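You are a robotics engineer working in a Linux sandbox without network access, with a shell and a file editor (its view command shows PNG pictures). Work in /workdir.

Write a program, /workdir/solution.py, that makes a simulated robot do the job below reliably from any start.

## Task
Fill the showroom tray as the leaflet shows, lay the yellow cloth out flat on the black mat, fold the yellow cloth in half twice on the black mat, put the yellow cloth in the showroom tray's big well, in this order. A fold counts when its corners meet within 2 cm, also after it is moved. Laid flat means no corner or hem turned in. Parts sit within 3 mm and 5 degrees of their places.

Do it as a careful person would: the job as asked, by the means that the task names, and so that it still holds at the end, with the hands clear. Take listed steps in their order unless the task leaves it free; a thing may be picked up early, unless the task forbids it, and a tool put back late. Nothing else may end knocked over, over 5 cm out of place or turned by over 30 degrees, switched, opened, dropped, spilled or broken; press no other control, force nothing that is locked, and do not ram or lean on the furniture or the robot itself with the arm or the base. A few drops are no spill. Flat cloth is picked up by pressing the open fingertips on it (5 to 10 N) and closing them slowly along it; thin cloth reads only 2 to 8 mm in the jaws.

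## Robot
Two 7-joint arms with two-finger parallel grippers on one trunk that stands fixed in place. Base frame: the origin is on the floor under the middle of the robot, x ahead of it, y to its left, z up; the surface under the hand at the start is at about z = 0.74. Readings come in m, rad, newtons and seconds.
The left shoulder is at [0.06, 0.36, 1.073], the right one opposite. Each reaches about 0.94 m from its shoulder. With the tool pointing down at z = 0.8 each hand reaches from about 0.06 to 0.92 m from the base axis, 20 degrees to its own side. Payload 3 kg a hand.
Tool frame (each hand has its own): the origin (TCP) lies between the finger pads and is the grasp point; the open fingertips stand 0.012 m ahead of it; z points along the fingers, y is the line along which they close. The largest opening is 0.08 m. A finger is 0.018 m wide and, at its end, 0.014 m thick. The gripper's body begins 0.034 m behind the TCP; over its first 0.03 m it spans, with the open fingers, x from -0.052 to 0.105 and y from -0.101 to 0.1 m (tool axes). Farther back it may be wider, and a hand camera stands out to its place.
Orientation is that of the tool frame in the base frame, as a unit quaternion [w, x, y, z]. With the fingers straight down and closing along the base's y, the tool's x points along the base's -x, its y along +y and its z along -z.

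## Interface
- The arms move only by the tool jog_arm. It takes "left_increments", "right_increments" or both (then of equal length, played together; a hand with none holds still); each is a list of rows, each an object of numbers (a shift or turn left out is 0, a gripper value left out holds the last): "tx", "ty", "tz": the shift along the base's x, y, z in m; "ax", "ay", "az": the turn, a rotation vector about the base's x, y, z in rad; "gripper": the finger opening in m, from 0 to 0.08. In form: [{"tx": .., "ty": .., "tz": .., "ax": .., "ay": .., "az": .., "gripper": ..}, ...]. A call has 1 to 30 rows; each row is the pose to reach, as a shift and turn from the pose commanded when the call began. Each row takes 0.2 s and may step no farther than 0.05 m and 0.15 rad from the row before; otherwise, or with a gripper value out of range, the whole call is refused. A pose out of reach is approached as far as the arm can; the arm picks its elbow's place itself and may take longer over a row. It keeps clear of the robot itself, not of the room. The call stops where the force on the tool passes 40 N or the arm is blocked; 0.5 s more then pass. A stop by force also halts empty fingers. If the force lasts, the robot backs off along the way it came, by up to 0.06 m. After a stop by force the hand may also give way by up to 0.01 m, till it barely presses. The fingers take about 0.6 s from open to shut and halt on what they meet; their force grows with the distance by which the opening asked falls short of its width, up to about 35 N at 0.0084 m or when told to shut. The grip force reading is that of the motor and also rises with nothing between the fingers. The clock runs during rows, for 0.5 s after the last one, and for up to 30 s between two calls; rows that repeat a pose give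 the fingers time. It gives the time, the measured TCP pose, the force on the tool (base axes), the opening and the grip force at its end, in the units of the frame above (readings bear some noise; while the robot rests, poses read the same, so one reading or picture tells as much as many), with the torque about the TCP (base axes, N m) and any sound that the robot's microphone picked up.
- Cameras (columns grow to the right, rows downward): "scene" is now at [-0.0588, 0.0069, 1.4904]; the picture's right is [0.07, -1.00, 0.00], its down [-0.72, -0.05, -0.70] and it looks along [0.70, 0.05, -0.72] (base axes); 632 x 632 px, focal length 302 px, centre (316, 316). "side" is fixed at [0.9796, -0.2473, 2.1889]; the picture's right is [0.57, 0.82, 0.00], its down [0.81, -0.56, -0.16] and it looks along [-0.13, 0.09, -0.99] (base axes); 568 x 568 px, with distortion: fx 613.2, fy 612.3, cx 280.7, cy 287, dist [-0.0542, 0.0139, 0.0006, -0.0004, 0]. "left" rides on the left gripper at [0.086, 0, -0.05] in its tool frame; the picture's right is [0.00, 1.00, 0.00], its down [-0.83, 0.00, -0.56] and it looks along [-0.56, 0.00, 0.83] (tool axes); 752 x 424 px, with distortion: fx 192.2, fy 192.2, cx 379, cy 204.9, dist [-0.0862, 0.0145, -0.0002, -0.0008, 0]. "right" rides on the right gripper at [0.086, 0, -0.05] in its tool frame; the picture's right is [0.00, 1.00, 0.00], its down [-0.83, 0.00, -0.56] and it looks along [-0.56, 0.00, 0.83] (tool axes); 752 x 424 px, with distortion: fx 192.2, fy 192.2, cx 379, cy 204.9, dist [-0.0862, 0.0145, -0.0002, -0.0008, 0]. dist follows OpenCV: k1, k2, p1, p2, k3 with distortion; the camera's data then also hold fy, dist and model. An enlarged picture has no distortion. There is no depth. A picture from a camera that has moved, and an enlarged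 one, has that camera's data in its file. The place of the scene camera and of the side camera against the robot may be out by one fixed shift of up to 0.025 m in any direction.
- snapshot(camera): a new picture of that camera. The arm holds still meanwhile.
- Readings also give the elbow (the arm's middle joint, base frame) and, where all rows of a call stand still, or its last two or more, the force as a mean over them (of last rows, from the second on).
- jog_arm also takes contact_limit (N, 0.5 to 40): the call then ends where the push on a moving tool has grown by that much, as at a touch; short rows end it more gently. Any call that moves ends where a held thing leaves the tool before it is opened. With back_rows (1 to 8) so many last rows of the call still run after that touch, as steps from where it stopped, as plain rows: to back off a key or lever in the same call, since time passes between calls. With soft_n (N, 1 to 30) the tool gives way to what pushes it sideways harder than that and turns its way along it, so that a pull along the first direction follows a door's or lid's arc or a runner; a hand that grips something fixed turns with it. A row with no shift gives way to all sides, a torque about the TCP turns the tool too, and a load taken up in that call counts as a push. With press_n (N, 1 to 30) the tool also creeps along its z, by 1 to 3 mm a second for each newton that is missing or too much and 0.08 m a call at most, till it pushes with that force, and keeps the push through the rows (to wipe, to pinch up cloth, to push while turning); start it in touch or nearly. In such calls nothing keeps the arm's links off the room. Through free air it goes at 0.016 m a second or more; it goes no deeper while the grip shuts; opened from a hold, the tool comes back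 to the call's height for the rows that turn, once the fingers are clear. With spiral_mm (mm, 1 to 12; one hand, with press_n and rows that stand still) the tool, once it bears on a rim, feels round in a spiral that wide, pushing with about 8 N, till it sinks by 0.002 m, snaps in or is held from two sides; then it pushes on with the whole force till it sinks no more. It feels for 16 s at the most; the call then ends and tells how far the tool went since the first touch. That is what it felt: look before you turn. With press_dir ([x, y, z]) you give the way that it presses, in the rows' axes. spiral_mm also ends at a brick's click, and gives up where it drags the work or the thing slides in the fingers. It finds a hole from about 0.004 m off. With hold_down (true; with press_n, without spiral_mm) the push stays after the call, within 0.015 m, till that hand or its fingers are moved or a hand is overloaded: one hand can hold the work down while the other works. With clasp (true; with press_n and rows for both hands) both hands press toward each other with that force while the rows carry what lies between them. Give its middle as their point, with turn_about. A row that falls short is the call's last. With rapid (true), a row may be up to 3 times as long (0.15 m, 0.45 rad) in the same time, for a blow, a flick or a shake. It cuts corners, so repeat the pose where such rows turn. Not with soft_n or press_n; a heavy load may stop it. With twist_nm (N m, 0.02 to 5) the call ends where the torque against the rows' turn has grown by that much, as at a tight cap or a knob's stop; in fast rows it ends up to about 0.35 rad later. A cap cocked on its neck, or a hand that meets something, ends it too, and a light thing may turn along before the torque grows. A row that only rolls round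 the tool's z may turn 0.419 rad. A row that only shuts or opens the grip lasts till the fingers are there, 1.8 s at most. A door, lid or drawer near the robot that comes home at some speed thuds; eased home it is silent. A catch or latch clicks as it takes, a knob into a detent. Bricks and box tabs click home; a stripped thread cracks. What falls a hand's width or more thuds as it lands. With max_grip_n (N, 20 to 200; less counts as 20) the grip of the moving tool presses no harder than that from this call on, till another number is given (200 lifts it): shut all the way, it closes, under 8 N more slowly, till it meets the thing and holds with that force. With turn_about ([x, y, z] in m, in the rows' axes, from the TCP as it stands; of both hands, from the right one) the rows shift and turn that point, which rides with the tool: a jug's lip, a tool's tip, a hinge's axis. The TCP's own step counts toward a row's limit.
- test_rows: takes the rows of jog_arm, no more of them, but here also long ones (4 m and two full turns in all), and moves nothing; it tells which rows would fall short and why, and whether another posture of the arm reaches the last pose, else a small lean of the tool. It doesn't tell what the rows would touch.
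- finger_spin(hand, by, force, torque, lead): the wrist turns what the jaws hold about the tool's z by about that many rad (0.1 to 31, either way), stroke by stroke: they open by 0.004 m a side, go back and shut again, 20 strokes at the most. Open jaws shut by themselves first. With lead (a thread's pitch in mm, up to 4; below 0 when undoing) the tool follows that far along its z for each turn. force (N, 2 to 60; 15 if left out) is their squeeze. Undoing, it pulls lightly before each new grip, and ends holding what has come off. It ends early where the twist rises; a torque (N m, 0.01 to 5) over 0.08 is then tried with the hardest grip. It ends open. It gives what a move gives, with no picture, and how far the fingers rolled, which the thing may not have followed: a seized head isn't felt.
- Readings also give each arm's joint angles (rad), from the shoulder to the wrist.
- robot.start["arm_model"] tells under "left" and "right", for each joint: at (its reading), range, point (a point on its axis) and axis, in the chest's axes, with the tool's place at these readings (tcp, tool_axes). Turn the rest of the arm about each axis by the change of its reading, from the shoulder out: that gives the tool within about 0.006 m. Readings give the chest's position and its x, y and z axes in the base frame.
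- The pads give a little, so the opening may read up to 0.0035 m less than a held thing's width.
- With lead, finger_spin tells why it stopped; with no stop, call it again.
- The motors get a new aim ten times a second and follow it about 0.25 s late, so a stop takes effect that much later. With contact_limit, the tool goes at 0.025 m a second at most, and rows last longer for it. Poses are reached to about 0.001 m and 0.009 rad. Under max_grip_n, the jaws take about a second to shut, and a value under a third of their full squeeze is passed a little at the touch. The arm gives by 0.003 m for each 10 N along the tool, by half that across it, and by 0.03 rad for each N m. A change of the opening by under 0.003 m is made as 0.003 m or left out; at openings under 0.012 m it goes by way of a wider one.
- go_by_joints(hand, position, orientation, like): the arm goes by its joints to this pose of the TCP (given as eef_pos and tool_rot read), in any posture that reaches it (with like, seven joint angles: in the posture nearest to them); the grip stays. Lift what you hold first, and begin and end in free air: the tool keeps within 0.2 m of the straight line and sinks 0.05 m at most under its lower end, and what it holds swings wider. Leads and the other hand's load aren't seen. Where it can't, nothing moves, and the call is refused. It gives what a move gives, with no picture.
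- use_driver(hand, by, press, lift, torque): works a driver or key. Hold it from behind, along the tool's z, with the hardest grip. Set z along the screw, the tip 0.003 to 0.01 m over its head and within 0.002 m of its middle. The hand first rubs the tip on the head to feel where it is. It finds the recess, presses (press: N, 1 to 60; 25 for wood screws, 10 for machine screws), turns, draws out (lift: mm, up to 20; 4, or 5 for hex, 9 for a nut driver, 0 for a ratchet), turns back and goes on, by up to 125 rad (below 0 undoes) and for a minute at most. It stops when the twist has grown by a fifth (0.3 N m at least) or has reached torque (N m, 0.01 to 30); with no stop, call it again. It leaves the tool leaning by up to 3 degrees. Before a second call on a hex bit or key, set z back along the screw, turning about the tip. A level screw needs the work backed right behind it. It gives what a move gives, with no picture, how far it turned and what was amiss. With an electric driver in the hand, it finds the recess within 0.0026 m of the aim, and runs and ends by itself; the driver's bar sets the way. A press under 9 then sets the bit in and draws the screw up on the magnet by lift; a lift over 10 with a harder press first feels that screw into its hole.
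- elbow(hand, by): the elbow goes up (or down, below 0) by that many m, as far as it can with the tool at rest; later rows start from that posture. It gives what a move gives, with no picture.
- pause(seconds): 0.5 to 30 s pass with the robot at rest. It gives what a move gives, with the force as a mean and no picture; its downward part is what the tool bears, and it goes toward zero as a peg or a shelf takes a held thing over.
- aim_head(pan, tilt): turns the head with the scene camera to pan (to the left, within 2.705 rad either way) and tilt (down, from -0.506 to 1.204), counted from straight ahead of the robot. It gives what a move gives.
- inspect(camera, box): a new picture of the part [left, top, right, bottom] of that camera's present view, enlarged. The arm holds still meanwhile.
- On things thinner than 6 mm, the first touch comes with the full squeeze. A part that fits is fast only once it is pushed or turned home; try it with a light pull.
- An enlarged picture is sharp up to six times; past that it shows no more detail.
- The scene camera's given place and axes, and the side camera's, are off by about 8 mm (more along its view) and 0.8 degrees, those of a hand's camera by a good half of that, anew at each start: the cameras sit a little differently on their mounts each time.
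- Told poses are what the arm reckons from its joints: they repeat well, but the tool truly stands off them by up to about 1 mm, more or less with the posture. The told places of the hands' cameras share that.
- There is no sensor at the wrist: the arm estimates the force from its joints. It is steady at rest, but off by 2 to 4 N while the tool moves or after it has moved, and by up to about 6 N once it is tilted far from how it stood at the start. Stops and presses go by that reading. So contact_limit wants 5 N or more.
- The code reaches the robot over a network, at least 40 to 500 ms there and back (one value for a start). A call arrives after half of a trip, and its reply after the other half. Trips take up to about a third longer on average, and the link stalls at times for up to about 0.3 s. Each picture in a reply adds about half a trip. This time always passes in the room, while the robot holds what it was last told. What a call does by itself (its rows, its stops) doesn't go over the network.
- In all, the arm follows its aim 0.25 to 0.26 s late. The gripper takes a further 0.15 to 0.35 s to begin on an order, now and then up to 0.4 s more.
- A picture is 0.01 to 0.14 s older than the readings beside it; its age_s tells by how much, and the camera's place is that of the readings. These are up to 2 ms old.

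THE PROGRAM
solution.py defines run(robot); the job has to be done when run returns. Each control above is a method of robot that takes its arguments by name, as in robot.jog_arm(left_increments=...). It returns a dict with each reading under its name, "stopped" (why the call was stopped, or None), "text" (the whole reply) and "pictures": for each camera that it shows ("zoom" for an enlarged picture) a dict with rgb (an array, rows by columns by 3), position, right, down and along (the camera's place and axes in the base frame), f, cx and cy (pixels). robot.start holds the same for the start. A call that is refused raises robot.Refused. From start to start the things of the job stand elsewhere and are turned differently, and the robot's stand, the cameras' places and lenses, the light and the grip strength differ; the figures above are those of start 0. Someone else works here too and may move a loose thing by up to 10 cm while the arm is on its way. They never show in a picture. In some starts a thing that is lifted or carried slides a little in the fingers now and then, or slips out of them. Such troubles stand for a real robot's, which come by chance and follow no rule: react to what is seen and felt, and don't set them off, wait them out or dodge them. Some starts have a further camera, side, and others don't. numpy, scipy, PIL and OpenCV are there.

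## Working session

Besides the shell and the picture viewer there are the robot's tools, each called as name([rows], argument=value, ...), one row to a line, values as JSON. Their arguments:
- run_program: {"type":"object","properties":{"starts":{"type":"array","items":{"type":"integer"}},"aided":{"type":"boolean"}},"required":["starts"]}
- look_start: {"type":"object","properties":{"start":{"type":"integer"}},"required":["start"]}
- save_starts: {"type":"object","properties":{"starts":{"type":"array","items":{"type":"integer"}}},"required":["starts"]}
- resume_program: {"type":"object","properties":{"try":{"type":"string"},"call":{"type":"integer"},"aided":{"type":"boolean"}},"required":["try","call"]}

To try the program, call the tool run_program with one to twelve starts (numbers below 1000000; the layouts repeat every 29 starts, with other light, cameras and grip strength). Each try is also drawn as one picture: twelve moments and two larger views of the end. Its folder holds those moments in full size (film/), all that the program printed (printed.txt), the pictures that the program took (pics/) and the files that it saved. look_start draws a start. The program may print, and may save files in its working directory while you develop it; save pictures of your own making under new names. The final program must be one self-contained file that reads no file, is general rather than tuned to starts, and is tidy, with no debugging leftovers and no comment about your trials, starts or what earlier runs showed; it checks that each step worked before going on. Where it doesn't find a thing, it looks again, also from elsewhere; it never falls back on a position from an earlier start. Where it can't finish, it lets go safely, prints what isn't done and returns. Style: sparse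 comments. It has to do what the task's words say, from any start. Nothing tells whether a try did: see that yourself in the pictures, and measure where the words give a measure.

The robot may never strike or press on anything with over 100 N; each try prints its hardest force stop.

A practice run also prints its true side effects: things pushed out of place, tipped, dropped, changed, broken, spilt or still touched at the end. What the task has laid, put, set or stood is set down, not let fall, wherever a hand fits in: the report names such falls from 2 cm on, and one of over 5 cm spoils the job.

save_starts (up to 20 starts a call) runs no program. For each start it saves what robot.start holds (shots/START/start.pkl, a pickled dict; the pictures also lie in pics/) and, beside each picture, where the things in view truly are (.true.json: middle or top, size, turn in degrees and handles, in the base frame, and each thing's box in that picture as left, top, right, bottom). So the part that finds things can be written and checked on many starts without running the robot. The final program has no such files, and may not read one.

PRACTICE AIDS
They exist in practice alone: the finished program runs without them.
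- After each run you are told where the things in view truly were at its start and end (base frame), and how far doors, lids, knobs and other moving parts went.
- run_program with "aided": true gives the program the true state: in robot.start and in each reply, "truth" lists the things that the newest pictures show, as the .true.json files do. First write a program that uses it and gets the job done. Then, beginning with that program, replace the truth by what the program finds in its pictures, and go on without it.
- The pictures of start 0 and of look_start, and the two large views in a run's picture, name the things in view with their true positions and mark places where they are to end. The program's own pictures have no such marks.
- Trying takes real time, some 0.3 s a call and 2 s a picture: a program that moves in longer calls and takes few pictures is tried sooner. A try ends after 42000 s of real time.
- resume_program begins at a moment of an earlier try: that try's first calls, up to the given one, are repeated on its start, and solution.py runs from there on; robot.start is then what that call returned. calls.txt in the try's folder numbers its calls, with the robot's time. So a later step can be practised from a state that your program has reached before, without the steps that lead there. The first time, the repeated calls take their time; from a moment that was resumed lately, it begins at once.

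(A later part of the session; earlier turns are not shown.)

View /workdir/tmp/m1.png

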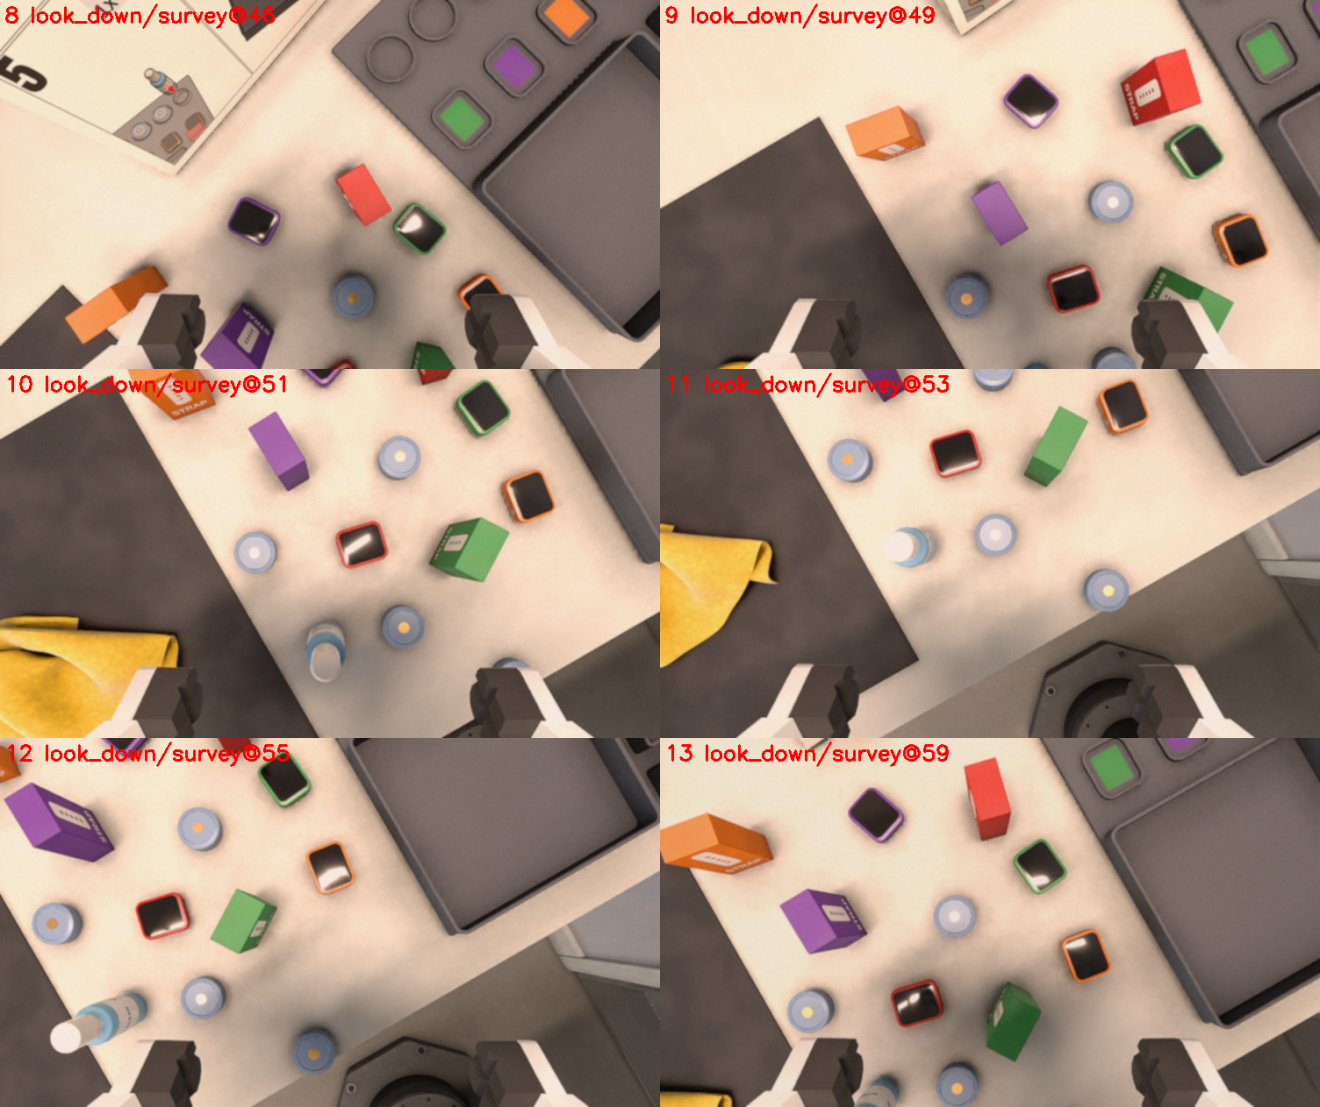

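```bash
cd /workdir && wc -l src/*.py dev/*.py && cat src/a_core.py
```

```text
   319 src/a_core.py
   375 src/b_see.py
   250 src/c_room.py
   369 src/d_tray.py
    12 src/f_main.py
    69 dev/base.py
    36 dev/dbg.py
    48 dev/e1.py
    26 dev/e10.py
    34 dev/e2.py
    26 dev/e3.py
    28 dev/e4.py
    10 dev/e5.py
    24 dev/e6.py
    21 dev/e7.py
    30 dev/e8.py
    26 dev/e9.py
    15 dev/exp.py
    39 dev/hooks.py
    10 dev/m_tray.py
    15 dev/mont.py
    32 dev/off.py
    10 dev/summ.py
    50 dev/t1.py
    16 dev/t10.py
    24 dev/t11.py
    14 dev/t12.py
    14 dev/t13.py
    10 dev/t14.py
    16 dev/t2.py
    33 dev/t3.py
    26 dev/t4.py
    30 dev/t5.py
    15 dev/t6.py
    25 dev/t7.py
    15 dev/t8.py
    11 dev/t9.py
     7 dev/truth.py
     9 dev/vw.py
  2139 total
"""Fill the showroom tray, lay the cloth flat, fold it twice and put it in the big well."""
import collections
import copy
import itertools
import math

import cv2
import numpy as np
from scipy import ndimage, optimize
from scipy.spatial.transform import Rotation

UP = np.array([0.0, 0.0, 1.0])
TIP = 0.012


class Trouble(Exception):
    """A step failed and could not be made good."""


def norm(v):
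    return float(np.linalg.norm(v))


def unit(v):
    return np.asarray(v, float) / max(norm(v), 1e-12)


def wrap(a, period=2 * math.pi):
    return (a + period / 2) % period - period / 2


def heading(v):
    return math.atan2(v[1], v[0])


def along(a):
    return np.array([math.cos(a), math.sin(a)])


def perp(v):
    return np.array([-v[1], v[0]])


def at(xy, z):
    return np.array([xy[0], xy[1], z], float)


def rot_z(a):
    c, s = math.cos(a), math.sin(a)
    return np.array([[c, -s, 0], [s, c, 0], [0, 0, 1.0]])


def rot_vec(v):
    return cv2.Rodrigues(np.asarray(v, float))[0]


def tool_rot(angles):
    """Yaw of the camera side, pitch of the fingers toward that side, roll along the jaws."""
    euler = np.reshape(angles, (-1, 3)) * [1, -1, 1] + [0, 0, math.pi]
    return Rotation.from_euler('ZYX', euler).as_matrix().reshape(*np.shape(angles), 3)


def row_count(change, speed):
    return max(1, math.ceil(max(norm(change[:3]) / (0.2 * speed), np.abs(change[3:]).sum() / 0.135)))


def raised(pose, by):
    return pose + np.array([0, 0, by, 0, 0, 0])


def level(pose, z):
    return raised(pose, z - pose[2])


def tool_angles(rot, near_yaw):
    yaw = math.atan2(rot[1, 0], rot[0, 0])
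    return np.array([near_yaw + wrap(yaw - near_yaw), math.asin(np.clip(rot[2, 0], -1, 1)),
                     math.atan2(-rot[2, 1], -rot[2, 2])])


# ---------------------------------------------------------------- arms

class Arm:
    def __init__(self, rig, name):
        self.rig, self.name = rig, name
        self.side = 1 if name == 'left' else -1
        model = rig.robot.start['arm_model'][name]
        points = np.array(model['point'])
        self.shoulder = points[0] + rig.robot.start['chest position']
        self.stretch = norm(points[3] - points[0]) + norm(points[4] - points[3])
        tool_z = np.array(model['tool_axes'])[:, 2]
        hand = np.array(model['tcp']) - points[5]
        self.hand_length = abs(float(hand @ tool_z))
        self.hand_offset = math.sqrt(hand @ hand - self.hand_length ** 2)
        self.angles = np.array([self.side * math.pi, 0, 0])
        self.opening = 0.08

    def read(self, key):
        return self.rig.last[f'{self.name}_{key}']

    @property
    def pos(self):
        return np.array(self.read('eef_pos'))

    @property
    def rot(self):
        w, x, y, z = self.read('tool_rot')
        return Rotation.from_quat([x, y, z, w]).as_matrix()

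    @property
    def width(self):
        return self.read('grip_width')

    @property
    def pose(self):
        return np.r_[self.pos, self.angles]

    @property
    def lost(self):
        """Whether the last move ended because the held thing left this hand."""
        reason = self.rig.last['stopped'] or ''
        return 'left the tool' in reason and f'{self.name} hand' in reason

    def azimuth(self, p):
        out = np.asarray(p)[..., :2] - self.shoulder[:2]
        return np.arctan2(out[..., 1], out[..., 0])

    def wrist(self, poses):
        axis = tool_rot(poses[..., 3:])[..., 2]
        back = poses[..., :3] - self.hand_length * axis
        out = back - self.shoulder
        out = out - (out * axis).sum(-1, keepdims=True) * axis
        return back - self.hand_offset * out / np.linalg.norm(out, axis=-1, keepdims=True)

    def slack(self, poses):
        """Reach to spare at these poses (position and angles), in m; below 0 also past the wrist's range."""
        poses = np.asarray(poses, float)
        turn = self.side * (poses[..., 3] - self.azimuth(poses))
        spare = self.stretch - np.linalg.norm(self.wrist(poses) - self.shoulder, axis=-1)
        return np.where((turn < -0.35) | (turn > 5.0), -1.0, spare)

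    def unwrap(self, poses):
        """The same poses, their yaws turned into the wrist's range."""
        poses = np.array(poses, float)
        azimuth = self.azimuth(poses)
        poses[..., 3] = azimuth + self.side * ((self.side * (poses[..., 3] - azimuth) + 0.8) % (2 * math.pi) - 0.8)
        return poses

    def settle(self, pose):
        """Go to a pose in free air by the joints, into the plain elbow-up posture."""
        p, angles, azimuth = pose[:3], pose[3:], self.azimuth(pose)
        x, y, z, w = Rotation.from_matrix(tool_rot(angles)).as_quat()
        like = [-self.side * azimuth, 0.6, 0, 1.6, 0, 1.0, self.side * (angles[0] - azimuth) - math.pi]
        reply = self.rig.robot.go_by_joints(hand=self.name, position=[float(v) for v in p],
                                            orientation=[w, x, y, z], like=[float(v) for v in like])
        self.angles = np.array(angles, float)
        self.rig.note(reply)

    def go(self, *stops, **options):
        return self.rig.go({self: stops}, **options)

    def grip(self, opening, rows=3, **options):
        self.opening = opening
        return self.rig.jog({self: [{'gripper': opening}] * rows}, **options)


class Rig:
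    def __init__(self, robot):
        self.robot = robot
        self.last = robot.start
        self.left, self.right = Arm(self, 'left'), Arm(self, 'right')
        self.arms = (self.left, self.right)
        self.note(robot.start)
        self.head = Camera(self, 'scene')
        for arm in self.arms:
            arm.camera = Camera(self, arm.name, arm)

    def note(self, reply):
        self.last = reply
        for arm in self.arms:
            arm.angles = tool_angles(arm.rot, arm.angles[0])
        return reply

    def other(self, arm):
        return self.left if arm is self.right else self.right

    def jog(self, rows, **options):
        return self.note(self.robot.jog_arm(**{f'{a.name}_increments': r for a, r in rows.items()}, **options))

    def pause(self, seconds):
        self.note(self.robot.pause(seconds=seconds))

    def go(self, stops, speed=0.22, opening=None, **options):
        """Move each arm through its poses, in step with the other; tell whether they got there."""
        path = {arm: [arm.pose] for arm in stops}
        for ends in zip(*stops.values()):
            count = max(row_count(end - path[arm][-1], speed) for arm, end in zip(stops, ends))
            for arm, end in zip(stops, ends):
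                path[arm] += list(np.linspace(path[arm][-1], end, count + 1)[1:])
        total = len(next(iter(path.values()))) - 1
        done = 0
        while done < total:
            count = min(30, total - done)
            while any(abs(path[a][done + k][3] - path[a][done][3]) > 2.6 for a in path for k in range(count + 1)):
                count -= 1
            rows = {arm: self.rows(arm, path[arm][done:done + count + 1], opening) for arm in path}
            reply = self.jog(rows, **options)
            if reply['stopped'] or 'out of reach' in reply['text']:
                return False
            done += count
        return True

    @staticmethod
    def rows(arm, poses, opening):
        p0, r0 = arm.pos, arm.rot
        shift_lag = poses[0][:3] - p0
        turn_lag = Rotation.from_matrix(tool_rot(poses[0][3:]) @ r0.T).as_rotvec()
        if opening is not None:
            arm.opening = opening
        rows = []
        for k, pose in enumerate(poses[1:], 1):
            caught = min(1.0, k * 0.004 / max(norm(shift_lag), 1e-9), k * 0.01 / max(norm(turn_lag), 1e-9))
            shift = pose[:3] - p0 - (1 - caught) * shift_lag
            turn = Rotation.from_matrix(tool_rot(pose[3:]) @ r0.T @ rot_vec((caught - 1) * turn_lag)).as_rotvec()
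            row = dict(zip(('tx', 'ty', 'tz', 'ax', 'ay', 'az'), map(float, np.r_[shift, turn])))
            if opening is not None:
                row['gripper'] = float(opening)
            rows.append(row)
        return rows


# ---------------------------------------------------------------- cameras

class View:
    """One picture; its camera's told place is corrected by that camera's mount error."""

    def __init__(self, data, camera):
        self.rgb, self.camera = data['rgb'], camera
        self.told_pos = np.array(data['position'], float)
        u, _, vt = np.linalg.svd(np.array([data['right'], data['down'], data['along']], float).T)
        self.told_rot = u @ vt
        self.focal = np.array([data['f'], data.get('fy', data['f'])])
        self.centre = np.array([data['cx'], data['cy']]) - 0.5
        self.dist = np.array(data['dist'], float) if 'dist' in data else None
        self.size = np.array(self.rgb.shape[1::-1])
        self.hands = {arm.name: (arm.pos, arm.rot, arm.width) for arm in camera.rig.arms}
        self.tints = {}

    def pose(self):
        mount = self.camera.mount
        return self.told_pos + self.told_rot @ mount[:3], self.told_rot @ rot_vec(mount[3:])

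    @property
    def eye(self):
        return self.pose()[0]

    def project(self, points):
        pos, rot = self.pose()
        q = (np.asarray(points, float) - pos) @ rot
        xy = q[..., :2] / np.maximum(q[..., 2:], 1e-3)
        if self.dist is not None:
            k1, k2, p1, p2, k3 = self.dist
            x, y = xy[..., 0], xy[..., 1]
            r2 = x * x + y * y
            k = 1 + r2 * (k1 + r2 * (k2 + r2 * k3))
            xy = np.stack([x * k + 2 * p1 * x * y + p2 * (r2 + 2 * x * x),
                           y * k + p1 * (r2 + 2 * y * y) + 2 * p2 * x * y], -1)
        return xy * self.focal + self.centre

    def rays(self, pixels):
        pixels = np.asarray(pixels, float)
        xy = ((pixels - self.centre) / self.focal).reshape(-1, 1, 2)
        if self.dist is not None:
            xy = cv2.undistortPointsIter(xy, np.eye(3), self.dist, None, None,
                                         (cv2.TERM_CRITERIA_COUNT, 30, 0))
        return (np.c_[xy.reshape(-1, 2), np.ones(len(xy))] @ self.pose()[1].T).reshape(*pixels.shape[:-1], 3)

    def on_plane(self, pixels, z):
        pos, rays = self.eye, self.rays(pixels)
        return pos + rays * (z - pos[2]) / rays[..., 2:]

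    def sees(self, pixels, margin=0):
        return np.all((pixels >= margin) & (pixels <= self.size - 1 - margin), -1)


class Camera:
    def __init__(self, rig, name, arm=None):
        self.rig, self.name, self.arm = rig, name, arm
        self.mount = np.zeros(6)
        self.gain = np.ones(3)
        pictures = rig.robot.start['pictures']
        self.whole = View(pictures[name], self) if name in pictures else None

    def snap(self):
        self.whole = View(self.rig.robot.snapshot(camera=self.name)['pictures'][self.name], self)
        return self.whole

    def expected(self):
        """The last whole view, moved to where the camera is now."""
        view = copy.copy(self.whole or self.snap())
        if self.arm:
            pos, rot, _ = view.hands[self.name]
            turn = self.arm.rot @ rot.T
            view.told_pos, view.told_rot = self.arm.pos + turn @ (view.told_pos - pos), turn @ view.told_rot
        return view

    def zoom(self, points):
        """An enlarged picture that holds these points."""
        view = self.expected()
        pixels = np.clip(view.project(np.reshape(points, (-1, 3))), 0, view.size)
        half = np.maximum(np.ptp(pixels, axis=0) / 2, view.size / 14)
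        middle = np.clip((pixels.max(0) + pixels.min(0)) / 2, view.size / 14, view.size * 13 / 14)
        box = np.r_[np.maximum(middle - half, 0), np.minimum(middle + half, view.size)]
        reply = self.rig.robot.inspect(camera=self.name, box=[int(v) for v in box])
        return View(reply['pictures']['zoom'], self)


def cube(centre, half):
    return np.asarray(centre) + np.array(list(itertools.product((-1, 1), repeat=3))) * half
```

```bash
cd /workdir && cat src/b_see.py
```

```text
# ---------------------------------------------------------------- colours

# hue, hue tolerance, and the saturations over which a pixel comes to count
COLOURS = {'red': (0, 11, 0.2, 0.5), 'orange': (25, 12, 0.2, 0.55), 'yellow': (50, 13, 0.2, 0.5),
           'green': (130, 35, 0.14, 0.42), 'purple': (272, 24, 0.18, 0.45),
           'blue': (216, 20, 0.12, 0.26), 'sky': (203, 20, 0.14, 0.34)}


def ramp(v, low, high):
    return np.clip((v - low) / (high - low), 0, 1)


def balance(view):
    """Take the camera's colour cast from the bright, nearly grey parts of a wide picture."""
    rgb = cv2.blur(view.rgb, (5, 5))[::3, ::3].reshape(-1, 3).astype(float)
    top = rgb.max(1)
    grey = rgb[(np.ptp(rgb, axis=1) < 0.22 * top) & (top < 250)]
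    grey = grey[grey.sum(1) >= np.percentile(grey.sum(1), 60)]
    view.camera.gain = 1 / np.median(grey / grey.mean(1, keepdims=True), axis=0)


def tint(view, colour):
    """How plainly each pixel shows that colour, from 0 to 1."""
    if 'hsv' not in view.tints:
        rgb = cv2.GaussianBlur(view.rgb.astype(np.float32), (0, 0), 0.6) * (view.camera.gain / 255)
        view.tints['hsv'] = cv2.split(cv2.cvtColor(rgb.astype(np.float32), cv2.COLOR_RGB2HSV))
    if colour not in view.tints:
        h, s, v = view.tints['hsv']
        hue, spread, low, high = COLOURS[colour]
        dark = (0.18, 0.3) if colour in ('blue', 'sky') else (0.07, 0.16)
        view.tints[colour] = (ramp(np.abs(wrap(h - hue, 360)), 1.3 * spread, 0.7 * spread) *
                              ramp(s, low, high) * ramp(v, *dark)).astype(np.float32)
    return view.tints[colour]


def sample(image, pixels):
    pixels = np.asarray(pixels, np.float32)
    flat = pixels.reshape(-1, pixels.shape[-2], 2)
    values = cv2.remap(image, flat[..., 0], flat[..., 1], cv2.INTER_LINEAR, borderMode=cv2.BORDER_REPLICATE)
    return values.reshape(pixels.shape[:-1] + image.shape[2:])


# ---------------------------------------------------------------- shapes

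def outline(hx, hy, radius):
    turns = np.linspace(0, math.pi / 2, 9 if radius else 1)
    return np.array([np.array([hx - radius, hy - radius]) * sign + radius * along(t + k * math.pi / 2)
                     for k, sign in enumerate(((1, 1), (-1, 1), (-1, -1), (1, -1))) for t in turns])


def solid(hx, hy, radius, levels, centre=(0, 0)):
    """Corner points of a convex solid, from its outline and (height, inset) pairs."""
    return np.array([at(p + centre, z) for z, inset in levels
                     for p in outline(hx - inset, hy - inset, max(radius - inset, 0))])


def rim_distance(xy, half, radius):
    """Signed distance from a rounded rectangle about the origin."""
    q = np.abs(xy) - (np.asarray(half)[:2] - radius)
    return np.linalg.norm(np.maximum(q, 0), axis=-1) + np.minimum(q.max(-1), 0) - radius


def skin(half, radius):
    """Points over the surface of an upright prism."""
    loop = outline(half[0], half[1], radius)
    loop = np.r_[loop, loop[:1]]
    run = np.r_[0, np.cumsum(np.linalg.norm(np.diff(loop, axis=0), axis=1))]
    steps = np.r_[np.arange(0, run[-1], 0.005), run[:-1] if not radius else []]
    rim = np.stack([np.interp(steps, run, loop[:, k]) for k in range(2)], -1)
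    levels = np.linspace(-half[2], half[2], 2 + int(half[2] / 0.008))
    return np.array([at(p, z) for z in levels for p in rim] + [at(p, half[2]) for p in np.r_[rim[::3] / 2, [[0, 0]]]])


class Kind:
    """Its edges are outlines of coloured areas: (corner points, colour, side of the colour, what covers them)."""

    def __init__(self, name, half, radius, bodies, edges):
        self.name, self.half, self.radius = name, np.array(half), radius
        self.bodies, self.edges = bodies, edges
        self.round, self.tall = radius == half[0], half[2] > 0.01
        self.rim = min(0.8 * half[2], 0.014)
        self.skin = skin(half, radius)


def disc(radius, levels):
    return solid(radius, radius, radius, levels)


PACK_BODY = solid(0.019, 0.011, 0, [(-0.032, 0), (0.032, 0)])
WATCH_BODY = solid(0.0159, 0.0189, 0.0075, [(-0.0055, 0.0005), (-0.005, 0), (0.004, 0), (0.0055, 0.001)])
WATCH_FACE = solid(0.0139, 0.0169, 0.0055, [(0.0055, 0)])
CHARGER_BODY = disc(0.0168, [(-0.0065, 0.0005), (-0.006, 0), (0.006, 0), (0.0065, 0.0005)])
CHARGER_DOT = disc(0.0044, [(0.0065, 0)])
BOTTLE_FOOT = disc(0.0139, [(-0.04, 0.001), (-0.039, 0), (-0.026, 0)])
BOTTLE_LABEL = disc(0.0142, [(-0.026, 0), (0.003, 0)])
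BOTTLE_SHOULDER = disc(0.0139, [(0.003, 0), (0.012, 0), (0.015, 0.002), (0.018, 0.006)])
BOTTLE_CAP = disc(0.0095, [(0.018, 0), (0.038, 0), (0.04, 0.002)])

PACK = Kind('strap pack', (0.019, 0.011, 0.032), 0, [PACK_BODY], [(PACK_BODY, None, 1, [])])
WATCH = Kind('watch head', (0.016, 0.019, 0.0055), 0.0075, [WATCH_BODY],
             [(WATCH_BODY, None, 1, []), (WATCH_FACE, None, -1, [])])
CHARGER = Kind('charger', (0.017, 0.017, 0.0065), 0.017, [CHARGER_BODY],
               [(CHARGER_BODY, None, 1, []), (CHARGER_DOT, None, -1, [])])
BOTTLE = Kind('bottle', (0.014, 0.014, 0.04), 0.014, [np.r_[BOTTLE_FOOT, BOTTLE_SHOULDER], BOTTLE_CAP],
              [(BOTTLE_FOOT, None, 1, [BOTTLE_LABEL, BOTTLE_SHOULDER]), (BOTTLE_SHOULDER, None, 1, [BOTTLE_CAP])])

# The tray's frame has its origin on the floor of the big well, with the rings ahead.
ORDER = ('red', 'orange', 'purple', 'green')
POCKETS = {colour: np.array([0.132, -0.133 + 0.062 * k]) for k, colour in enumerate(ORDER)}
SLOTS = {colour: np.array([0.068 - 0.044 * k, -0.1355]) for k, colour in enumerate(ORDER)}
RINGS = [np.array([0.21, 0.06 - 0.05 * k]) for k in range(5)]
TRAY = Kind('tray', (0.168, 0.128, 0), 0, [],
            [(solid(0.015, 0.012, 0, [(0, 0)], POCKETS[colour]), colour, 1, []) for colour in ORDER])
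TRAY_FLOOR = 0.008


class Thing:
    def __init__(self, kind, colour, pos, yaw=0.0):
        self.kind, self.colour = kind, colour
        self.pos, self.rot = np.array(pos, float), rot_z(yaw)
        self.support = self.sunk = 0.0
        self.placed = self.button_known = False

    def __str__(self):
        return f'{self.colour} {self.kind.name}' if self.colour in ORDER else self.kind.name

    @property
    def yaw(self):
        return heading(self.rot[:, 0])

    def world(self, points):
        return self.pos + np.asarray(points) @ self.rot.T


def finger(opening, side):
    inner = opening / 2
    return np.array([[x * half, side * (inner + y), z] for x in (-1, 1) for z, half, near, far in
                     ((TIP, 0.009, 0, 0.014), (-0.008, 0.0105, 0, 0.018), (-0.034, 0.0105, 0.004, 0.028))
                     for y in (near, far)])


PALM = cube([-0.009, 0, -0.08], [0.043, 0.101, 0.046])
LENS = cube([0.068, 0, -0.06], [0.037, 0.028, 0.026])


def paint(mask, view, points, grow=0):
    hull = cv2.convexHull(np.clip(view.project(points), -4000, 4000).round().astype(np.int32))
    cv2.fillConvexPoly(mask, hull, 1)
    if grow:
        cv2.polylines(mask, [hull], True, 1, 2 * grow)


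def hand_mask(view):
    """The pixels that the grippers hide."""
    if 'hands' not in view.tints:
        mask = np.zeros(view.rgb.shape[:2], np.uint8)
        for name, (pos, rot, width) in view.hands.items():
            if name == view.camera.name:
                pieces = [cube([-0.012, 0, -0.058], [0.04, 0.101, 0.026])]
            else:
                pieces = [PALM, LENS, cube([0, 0, -0.22], [0.07, 0.07, 0.12])]
            for piece in pieces + [finger(width, 1), finger(width, -1)]:
                points = pos + piece @ rot.T
                depth = (points - view.eye) @ view.pose()[1][:, 2]
                if depth.min() > 0:
                    paint(mask, view, points, math.ceil(0.0008 * view.focal[0] / max(depth.mean(), 0.06)))
        view.tints['hands'] = mask
    return view.tints['hands']


def hidden_mask(view, thing, others):
    mask = hand_mask(view).copy()
    far = norm((thing.pos - view.eye)[:2])
    for other in others:
        if other is not thing and (norm((other.pos - view.eye)[:2]) < far or other.pos[2] > thing.pos[2] + 0.015):
            for body in other.kind.bodies:
                paint(mask, view, other.world(body), 2)
    return mask


# ---------------------------------------------------------------- fitting shapes to pictures

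def find_edges(view, thing, others, reach):
    """Points on the thing's outlines, their normals, and how many pixels off the picture shows them."""
    hidden, found = hidden_mask(view, thing, others), []
    for corners, colour, sense, covers in thing.kind.edges:
        mask = hidden.copy() if covers else hidden
        for cover in covers:
            paint(mask, view, thing.world(cover), 1)
        points = thing.world(corners)
        depth = (points.mean(0) - view.eye) @ view.pose()[1][:, 2]
        pixels = view.project(points)
        if depth < 0.03 or not view.sees(pixels).any():
            continue
        scale = view.focal[0] / depth
        hull = cv2.convexHull(pixels.astype(np.float32), returnPoints=False)[:, 0]
        loop = np.r_[hull, hull[0]]
        sides = np.diff(pixels[loop], axis=0)
        run = np.r_[0, np.cumsum(np.linalg.norm(sides, axis=1))]
        steps = np.arange(0.5, run[-1], max(2.0, 0.002 * scale))
        side = np.searchsorted(run, steps) - 1
        points = np.stack([np.interp(steps, run, points[loop, k]) for k in range(3)], -1)
        normals = np.c_[sides[side, 1], -sides[side, 0]] / np.diff(run)[side, None]
        pixels = view.project(points)
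        spots = np.clip(pixels.round().astype(int), 0, view.size - 1)
        open_ = view.sees(pixels, 3) & (mask[spots[:, 1], spots[:, 0]] == 0) & (points[:, 2] > thing.sunk)
        if not open_.any():
            continue
        points, normals, pixels = points[open_], normals[open_], pixels[open_]
        span, flank = math.ceil(max(reach * scale, 2.5)), int(np.clip(0.0007 * scale, 2, 5))
        offsets = np.arange(-span - flank, span + flank + 1)
        lines = sample(tint(view, colour or thing.colour), pixels[:, None] + offsets[:, None] * normals[:, None])
        weights = np.r_[np.linspace(0.6, 1, flank), 0, -np.linspace(1, 0.6, flank)]
        drop = sense * ndimage.correlate1d(lines, weights / weights[:flank].sum(), axis=1)[:, flank:-flank]
        best = np.argmax(drop * (1 - 0.4 * np.linspace(-1, 1, 2 * span + 1) ** 2), axis=1)
        inner, rows = np.clip(best, 1, 2 * span - 1), np.arange(len(best))
        a, b, c = drop[rows, inner - 1], drop[rows, inner], drop[rows, inner + 1]
        miss = inner - span + np.clip(0.5 * (a - c) / np.minimum(a - 2 * b + c, -1e-6), -1, 1)
        found.append((points, normals, miss, ramp(b, 0.12, 0.35) * (best == inner), np.full(len(miss), scale)))
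    return [np.concatenate(column) for column in zip(*found)]


ON_TABLE = np.array([0.02, 0.02, 3e-5, 1e-4, 1e-4, 0.3])
UPRIGHT = np.array([0.02, 0.02, 0.01, 1e-4, 1e-4, 0.3])
FIXED = np.full(6, 1e-4)


def fit(things, views, others=(), play=ON_TABLE, frame=np.eye(3), cameras=(), reaches=(0.005, 0.003, 0.002, 0.001)):
    """Move the things, and the mounts of these cameras, till their outlines match the pictures."""
    spreads = [play * [1, 1, 1, 1, 1, 1e-3 if t.kind.round and play is ON_TABLE else 1] for t in things]
    spreads += [[0.005] * 3 + [0.01] * 3 if camera.arm else [0.015] * 3 + [0.02] * 3 for camera in cameras]
    spread = np.concatenate(spreads)
    state = np.r_[np.zeros(6 * len(things)), *(camera.mount for camera in cameras)]
    for reach in reaches:
        normal, pull = np.diag(spread ** -2.0), -state / spread ** 2
        for k, thing in enumerate(things):
            seen = agreed = 0.0
            for view in views:
                edges = find_edges(view, thing, others, reach)
                if not edges:
                    continue
                points, normals, miss, weight, scale = edges
                here = view.project(points)
                slope = np.stack([((view.project(points + 1e-4 * axis) - here) * normals).sum(1) / 1e-4
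                                  for axis in np.eye(3)], -1)
                rows = np.zeros((len(miss), len(state)))
                rows[:, 6 * k:6 * k + 6] = np.c_[slope @ frame, np.cross(points - thing.pos, slope) @ frame]
                if view.camera in cameras:
                    j, (eye, axes) = len(things) + cameras.index(view.camera), view.pose()
                    rows[:, 6 * j:6 * j + 6] = -np.c_[slope @ axes, np.cross(points - eye, slope) @ axes]
                sigma = 0.7 + 0.0003 * scale
                seen += len(miss)
                agreed += (weight * (np.abs(miss) < 1.5 * sigma)).sum()
                weight = weight / (1 + (miss / np.maximum(0.6 * reach * scale, sigma)) ** 2) / sigma ** 2
                weight *= min(1, 16 / len(miss))
                normal += rows.T @ (rows * weight[:, None])
                pull += rows.T @ (miss * weight)
            thing.support = agreed / (seen + 15)
        step = np.linalg.solve(normal, pull)
        state += step
        for thing, change in zip(things, step.reshape(-1, 6)):
            thing.pos = thing.pos + frame @ change[:3]
            thing.rot = rot_vec(frame @ change[3:]) @ thing.rot
        for camera, mount in zip(cameras, state.reshape(-1, 6)[len(things):]):
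            camera.mount = mount.copy()
            for view in views:
                view.tints.pop('hands', None)


def find_tray(view, table):
    """The tray, from the row of four coloured pocket floors."""
    spots = {}
    for colour in ORDER:
        count, _, stats, centres = cv2.connectedComponentsWithStats((tint(view, colour) > 0.5).astype(np.uint8))
        centres = centres[1:][stats[1:, cv2.CC_STAT_AREA] >= 12]
        if not len(centres):
            return None
        spots[colour] = view.on_plane(centres, table + TRAY_FLOOR)[:, :2]
    trays = []
    for red, green in itertools.product(spots['red'], spots['green']):
        between = [np.linalg.norm(spots[ORDER[k]] - (red + (green - red) * k / 3), axis=1).min() for k in (1, 2)]
        if abs(norm(green - red) - 0.186) < 0.02 and max(between) < 0.008:
            yaw = heading(green - red) - math.pi / 2
            origin = at((red + green) / 2, table + TRAY_FLOOR) - rot_z(yaw) @ at((POCKETS['red'] + POCKETS['green']) / 2, 0)
            trays.append(Thing(TRAY, None, origin, yaw))
            fit(trays[-1:], [view], play=UPRIGHT)
    return max((tray for tray in trays if tray.support > 0.5), key=lambda tray: tray.support, default=None)


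def find_parts(kind, colour, views, table, box, others=(), count=1):
    """The best supported upright things of that kind and colour within the box (low and high corner)."""
    cell = 0.0015
    grid = np.stack(np.meshgrid(*(np.arange(a - 0.03, b + 0.03, cell) for a, b in zip(*box)), indexing='ij'), -1)
    heights = {PACK: (0.006, 0.03, 0.058), BOTTLE: (0.006, 0.05)}.get(kind, (2 * kind.half[2] - 0.001,))
    total, seen = np.zeros(grid.shape[:2]), np.zeros(grid.shape[:2])
    for view, height in itertools.product(views, heights):
        pixels = view.project(np.dstack([grid, np.full(grid.shape[:2], table + height)]))
        shown = view.sees(pixels) & (sample(hand_mask(view), pixels) == 0)
        total += sample(tint(view, colour), pixels) * shown
        seen += shown
    plan = (total / np.maximum(seen, len(heights))).astype(np.float32)
    offsets = (np.stack(np.mgrid[-22:23, -22:23], -1) * cell)
    yaws = [0.0] if kind.round else np.arange(0, math.pi, math.pi / 18)
    scores = []
    for yaw in yaws:
        gap = rim_distance(offsets @ rot_z(yaw)[:2, :2], kind.half, kind.radius)
        inside = (gap < 0) & (gap > (-0.003 if kind is WATCH else -1))
        around = (gap > 0.002) & (gap < 0.007) | (gap < -0.005) & ~inside
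        scores.append(cv2.filter2D(plan, -1, inside / inside.sum() - (0.5 if kind.tall else 1) * around / around.sum()))
    score = np.max(scores, axis=0)
    score[(grid < box[0]).any(-1) | (grid > box[1]).any(-1)] = 0
    for other in others:
        score[np.linalg.norm(grid - other.pos[:2], axis=-1) < 0.02] = 0
    found = []
    for _ in range(count + 2):
        peak = np.unravel_index(np.argmax(score), score.shape)
        if score[peak] < 0.08:
            break
        thing = Thing(kind, colour, at(grid[peak], table + kind.half[2]), yaws[np.argmax([s[peak] for s in scores])])
        score[np.linalg.norm(grid - grid[peak], axis=-1) < 0.02] = 0
        fit([thing], views, others)
        if thing.support > 0.4 and all(norm(thing.pos - t.pos) > 0.02 for t in found):
            found.append(thing)
    return sorted(found, key=lambda t: -t.support)[:count]


def calibrate(camera, views, parts, table):
    """Find a camera's mount error from parts whose places are known."""
    packs = [part for part in parts if part.kind is PACK]
    shifts = [pack.pos - seen.pos for pack in packs for seen in
              find_parts(PACK, pack.colour, views[:1], table, (pack.pos[:2] - 0.06, pack.pos[:2] + 0.06))]
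    if shifts:
        camera.mount[:3] += np.median(shifts, axis=0) @ views[0].told_rot
    copies = [copy.copy(part) for part in parts]
    for used in (views[:1], views):
        fit(copies, used, copies, play=FIXED, cameras=[camera], reaches=(0.01, 0.007, 0.005, 0.003, 0.002, 0.001))
    return np.percentile([part.support for part in copies], 75) > 0.5


def button_side(view, watch, others):
    """+1 if the watch head's button is on its +x side, -1 if opposite, 0 if this view doesn't tell."""
    side = 1 if (view.eye - watch.pos) @ watch.rot[:, 0] > 0 else -1
    spot = np.array([[0, y, z] for y in (-0.001, 0, 0.001) for z in (-0.0012, -0.0004, 0.0004)])
    pixels = view.project(watch.world([(spot + [0.016, y, 0]) * [side, side, 1] for y in (0.007, -0.007, -0.001)]))
    if not view.sees(pixels, 2).all() or sample(hidden_mask(view, watch, others), pixels).any():
        return 0
    button, *plain = sample(tint(view, watch.colour), pixels).mean(1)
    if min(plain) < 0.4:
        return 0
    return side if button < 0.5 * min(plain) else -side if button > 0.8 * min(plain) else 0


def find_leaflet(views, tray, table):
    """A point on the leaning leaflet behind the tray and its normal, from where two views agree."""
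    greys = [cv2.GaussianBlur(view.rgb.mean(-1).astype(np.float32), (0, 0), 0.008 * view.focal[0]) for view in views]
    across, up = np.meshgrid(np.linspace(-0.1, 0.16, 50), np.linspace(0.02, 0.2, 30))

    def plane(p):
        return at(tray.world([p[0], 0, 0]), table), rot_z(tray.yaw + p[1]) @ rot_vec([0, p[2], 0])

    def discord(p):
        foot, axes = plane(p)
        pixels = [view.project(foot + across[..., None] * axes[:, 1] + up[..., None] * axes[:, 2]) for view in views]
        shown = np.all([view.sees(px) & (sample(hand_mask(view), px) == 0) for view, px in zip(views, pixels)], axis=0)
        if shown.sum() < 400:
            return 0.0
        return -np.corrcoef([sample(grey, px)[shown] for grey, px in zip(greys, pixels)])[0, 1]

    guess = min(itertools.product(np.arange(0.26, 0.42, 0.01), np.arange(-0.24, 0.25, 0.06), (0.35, 0.5)), key=discord)
    best = optimize.minimize(discord, guess, method='Nelder-Mead')
    foot, axes = plane(best.x)
    note('leaflet', best.x, best.fun)
    return (foot, -axes[:, 0]) if best.fun < -0.8 else None
```

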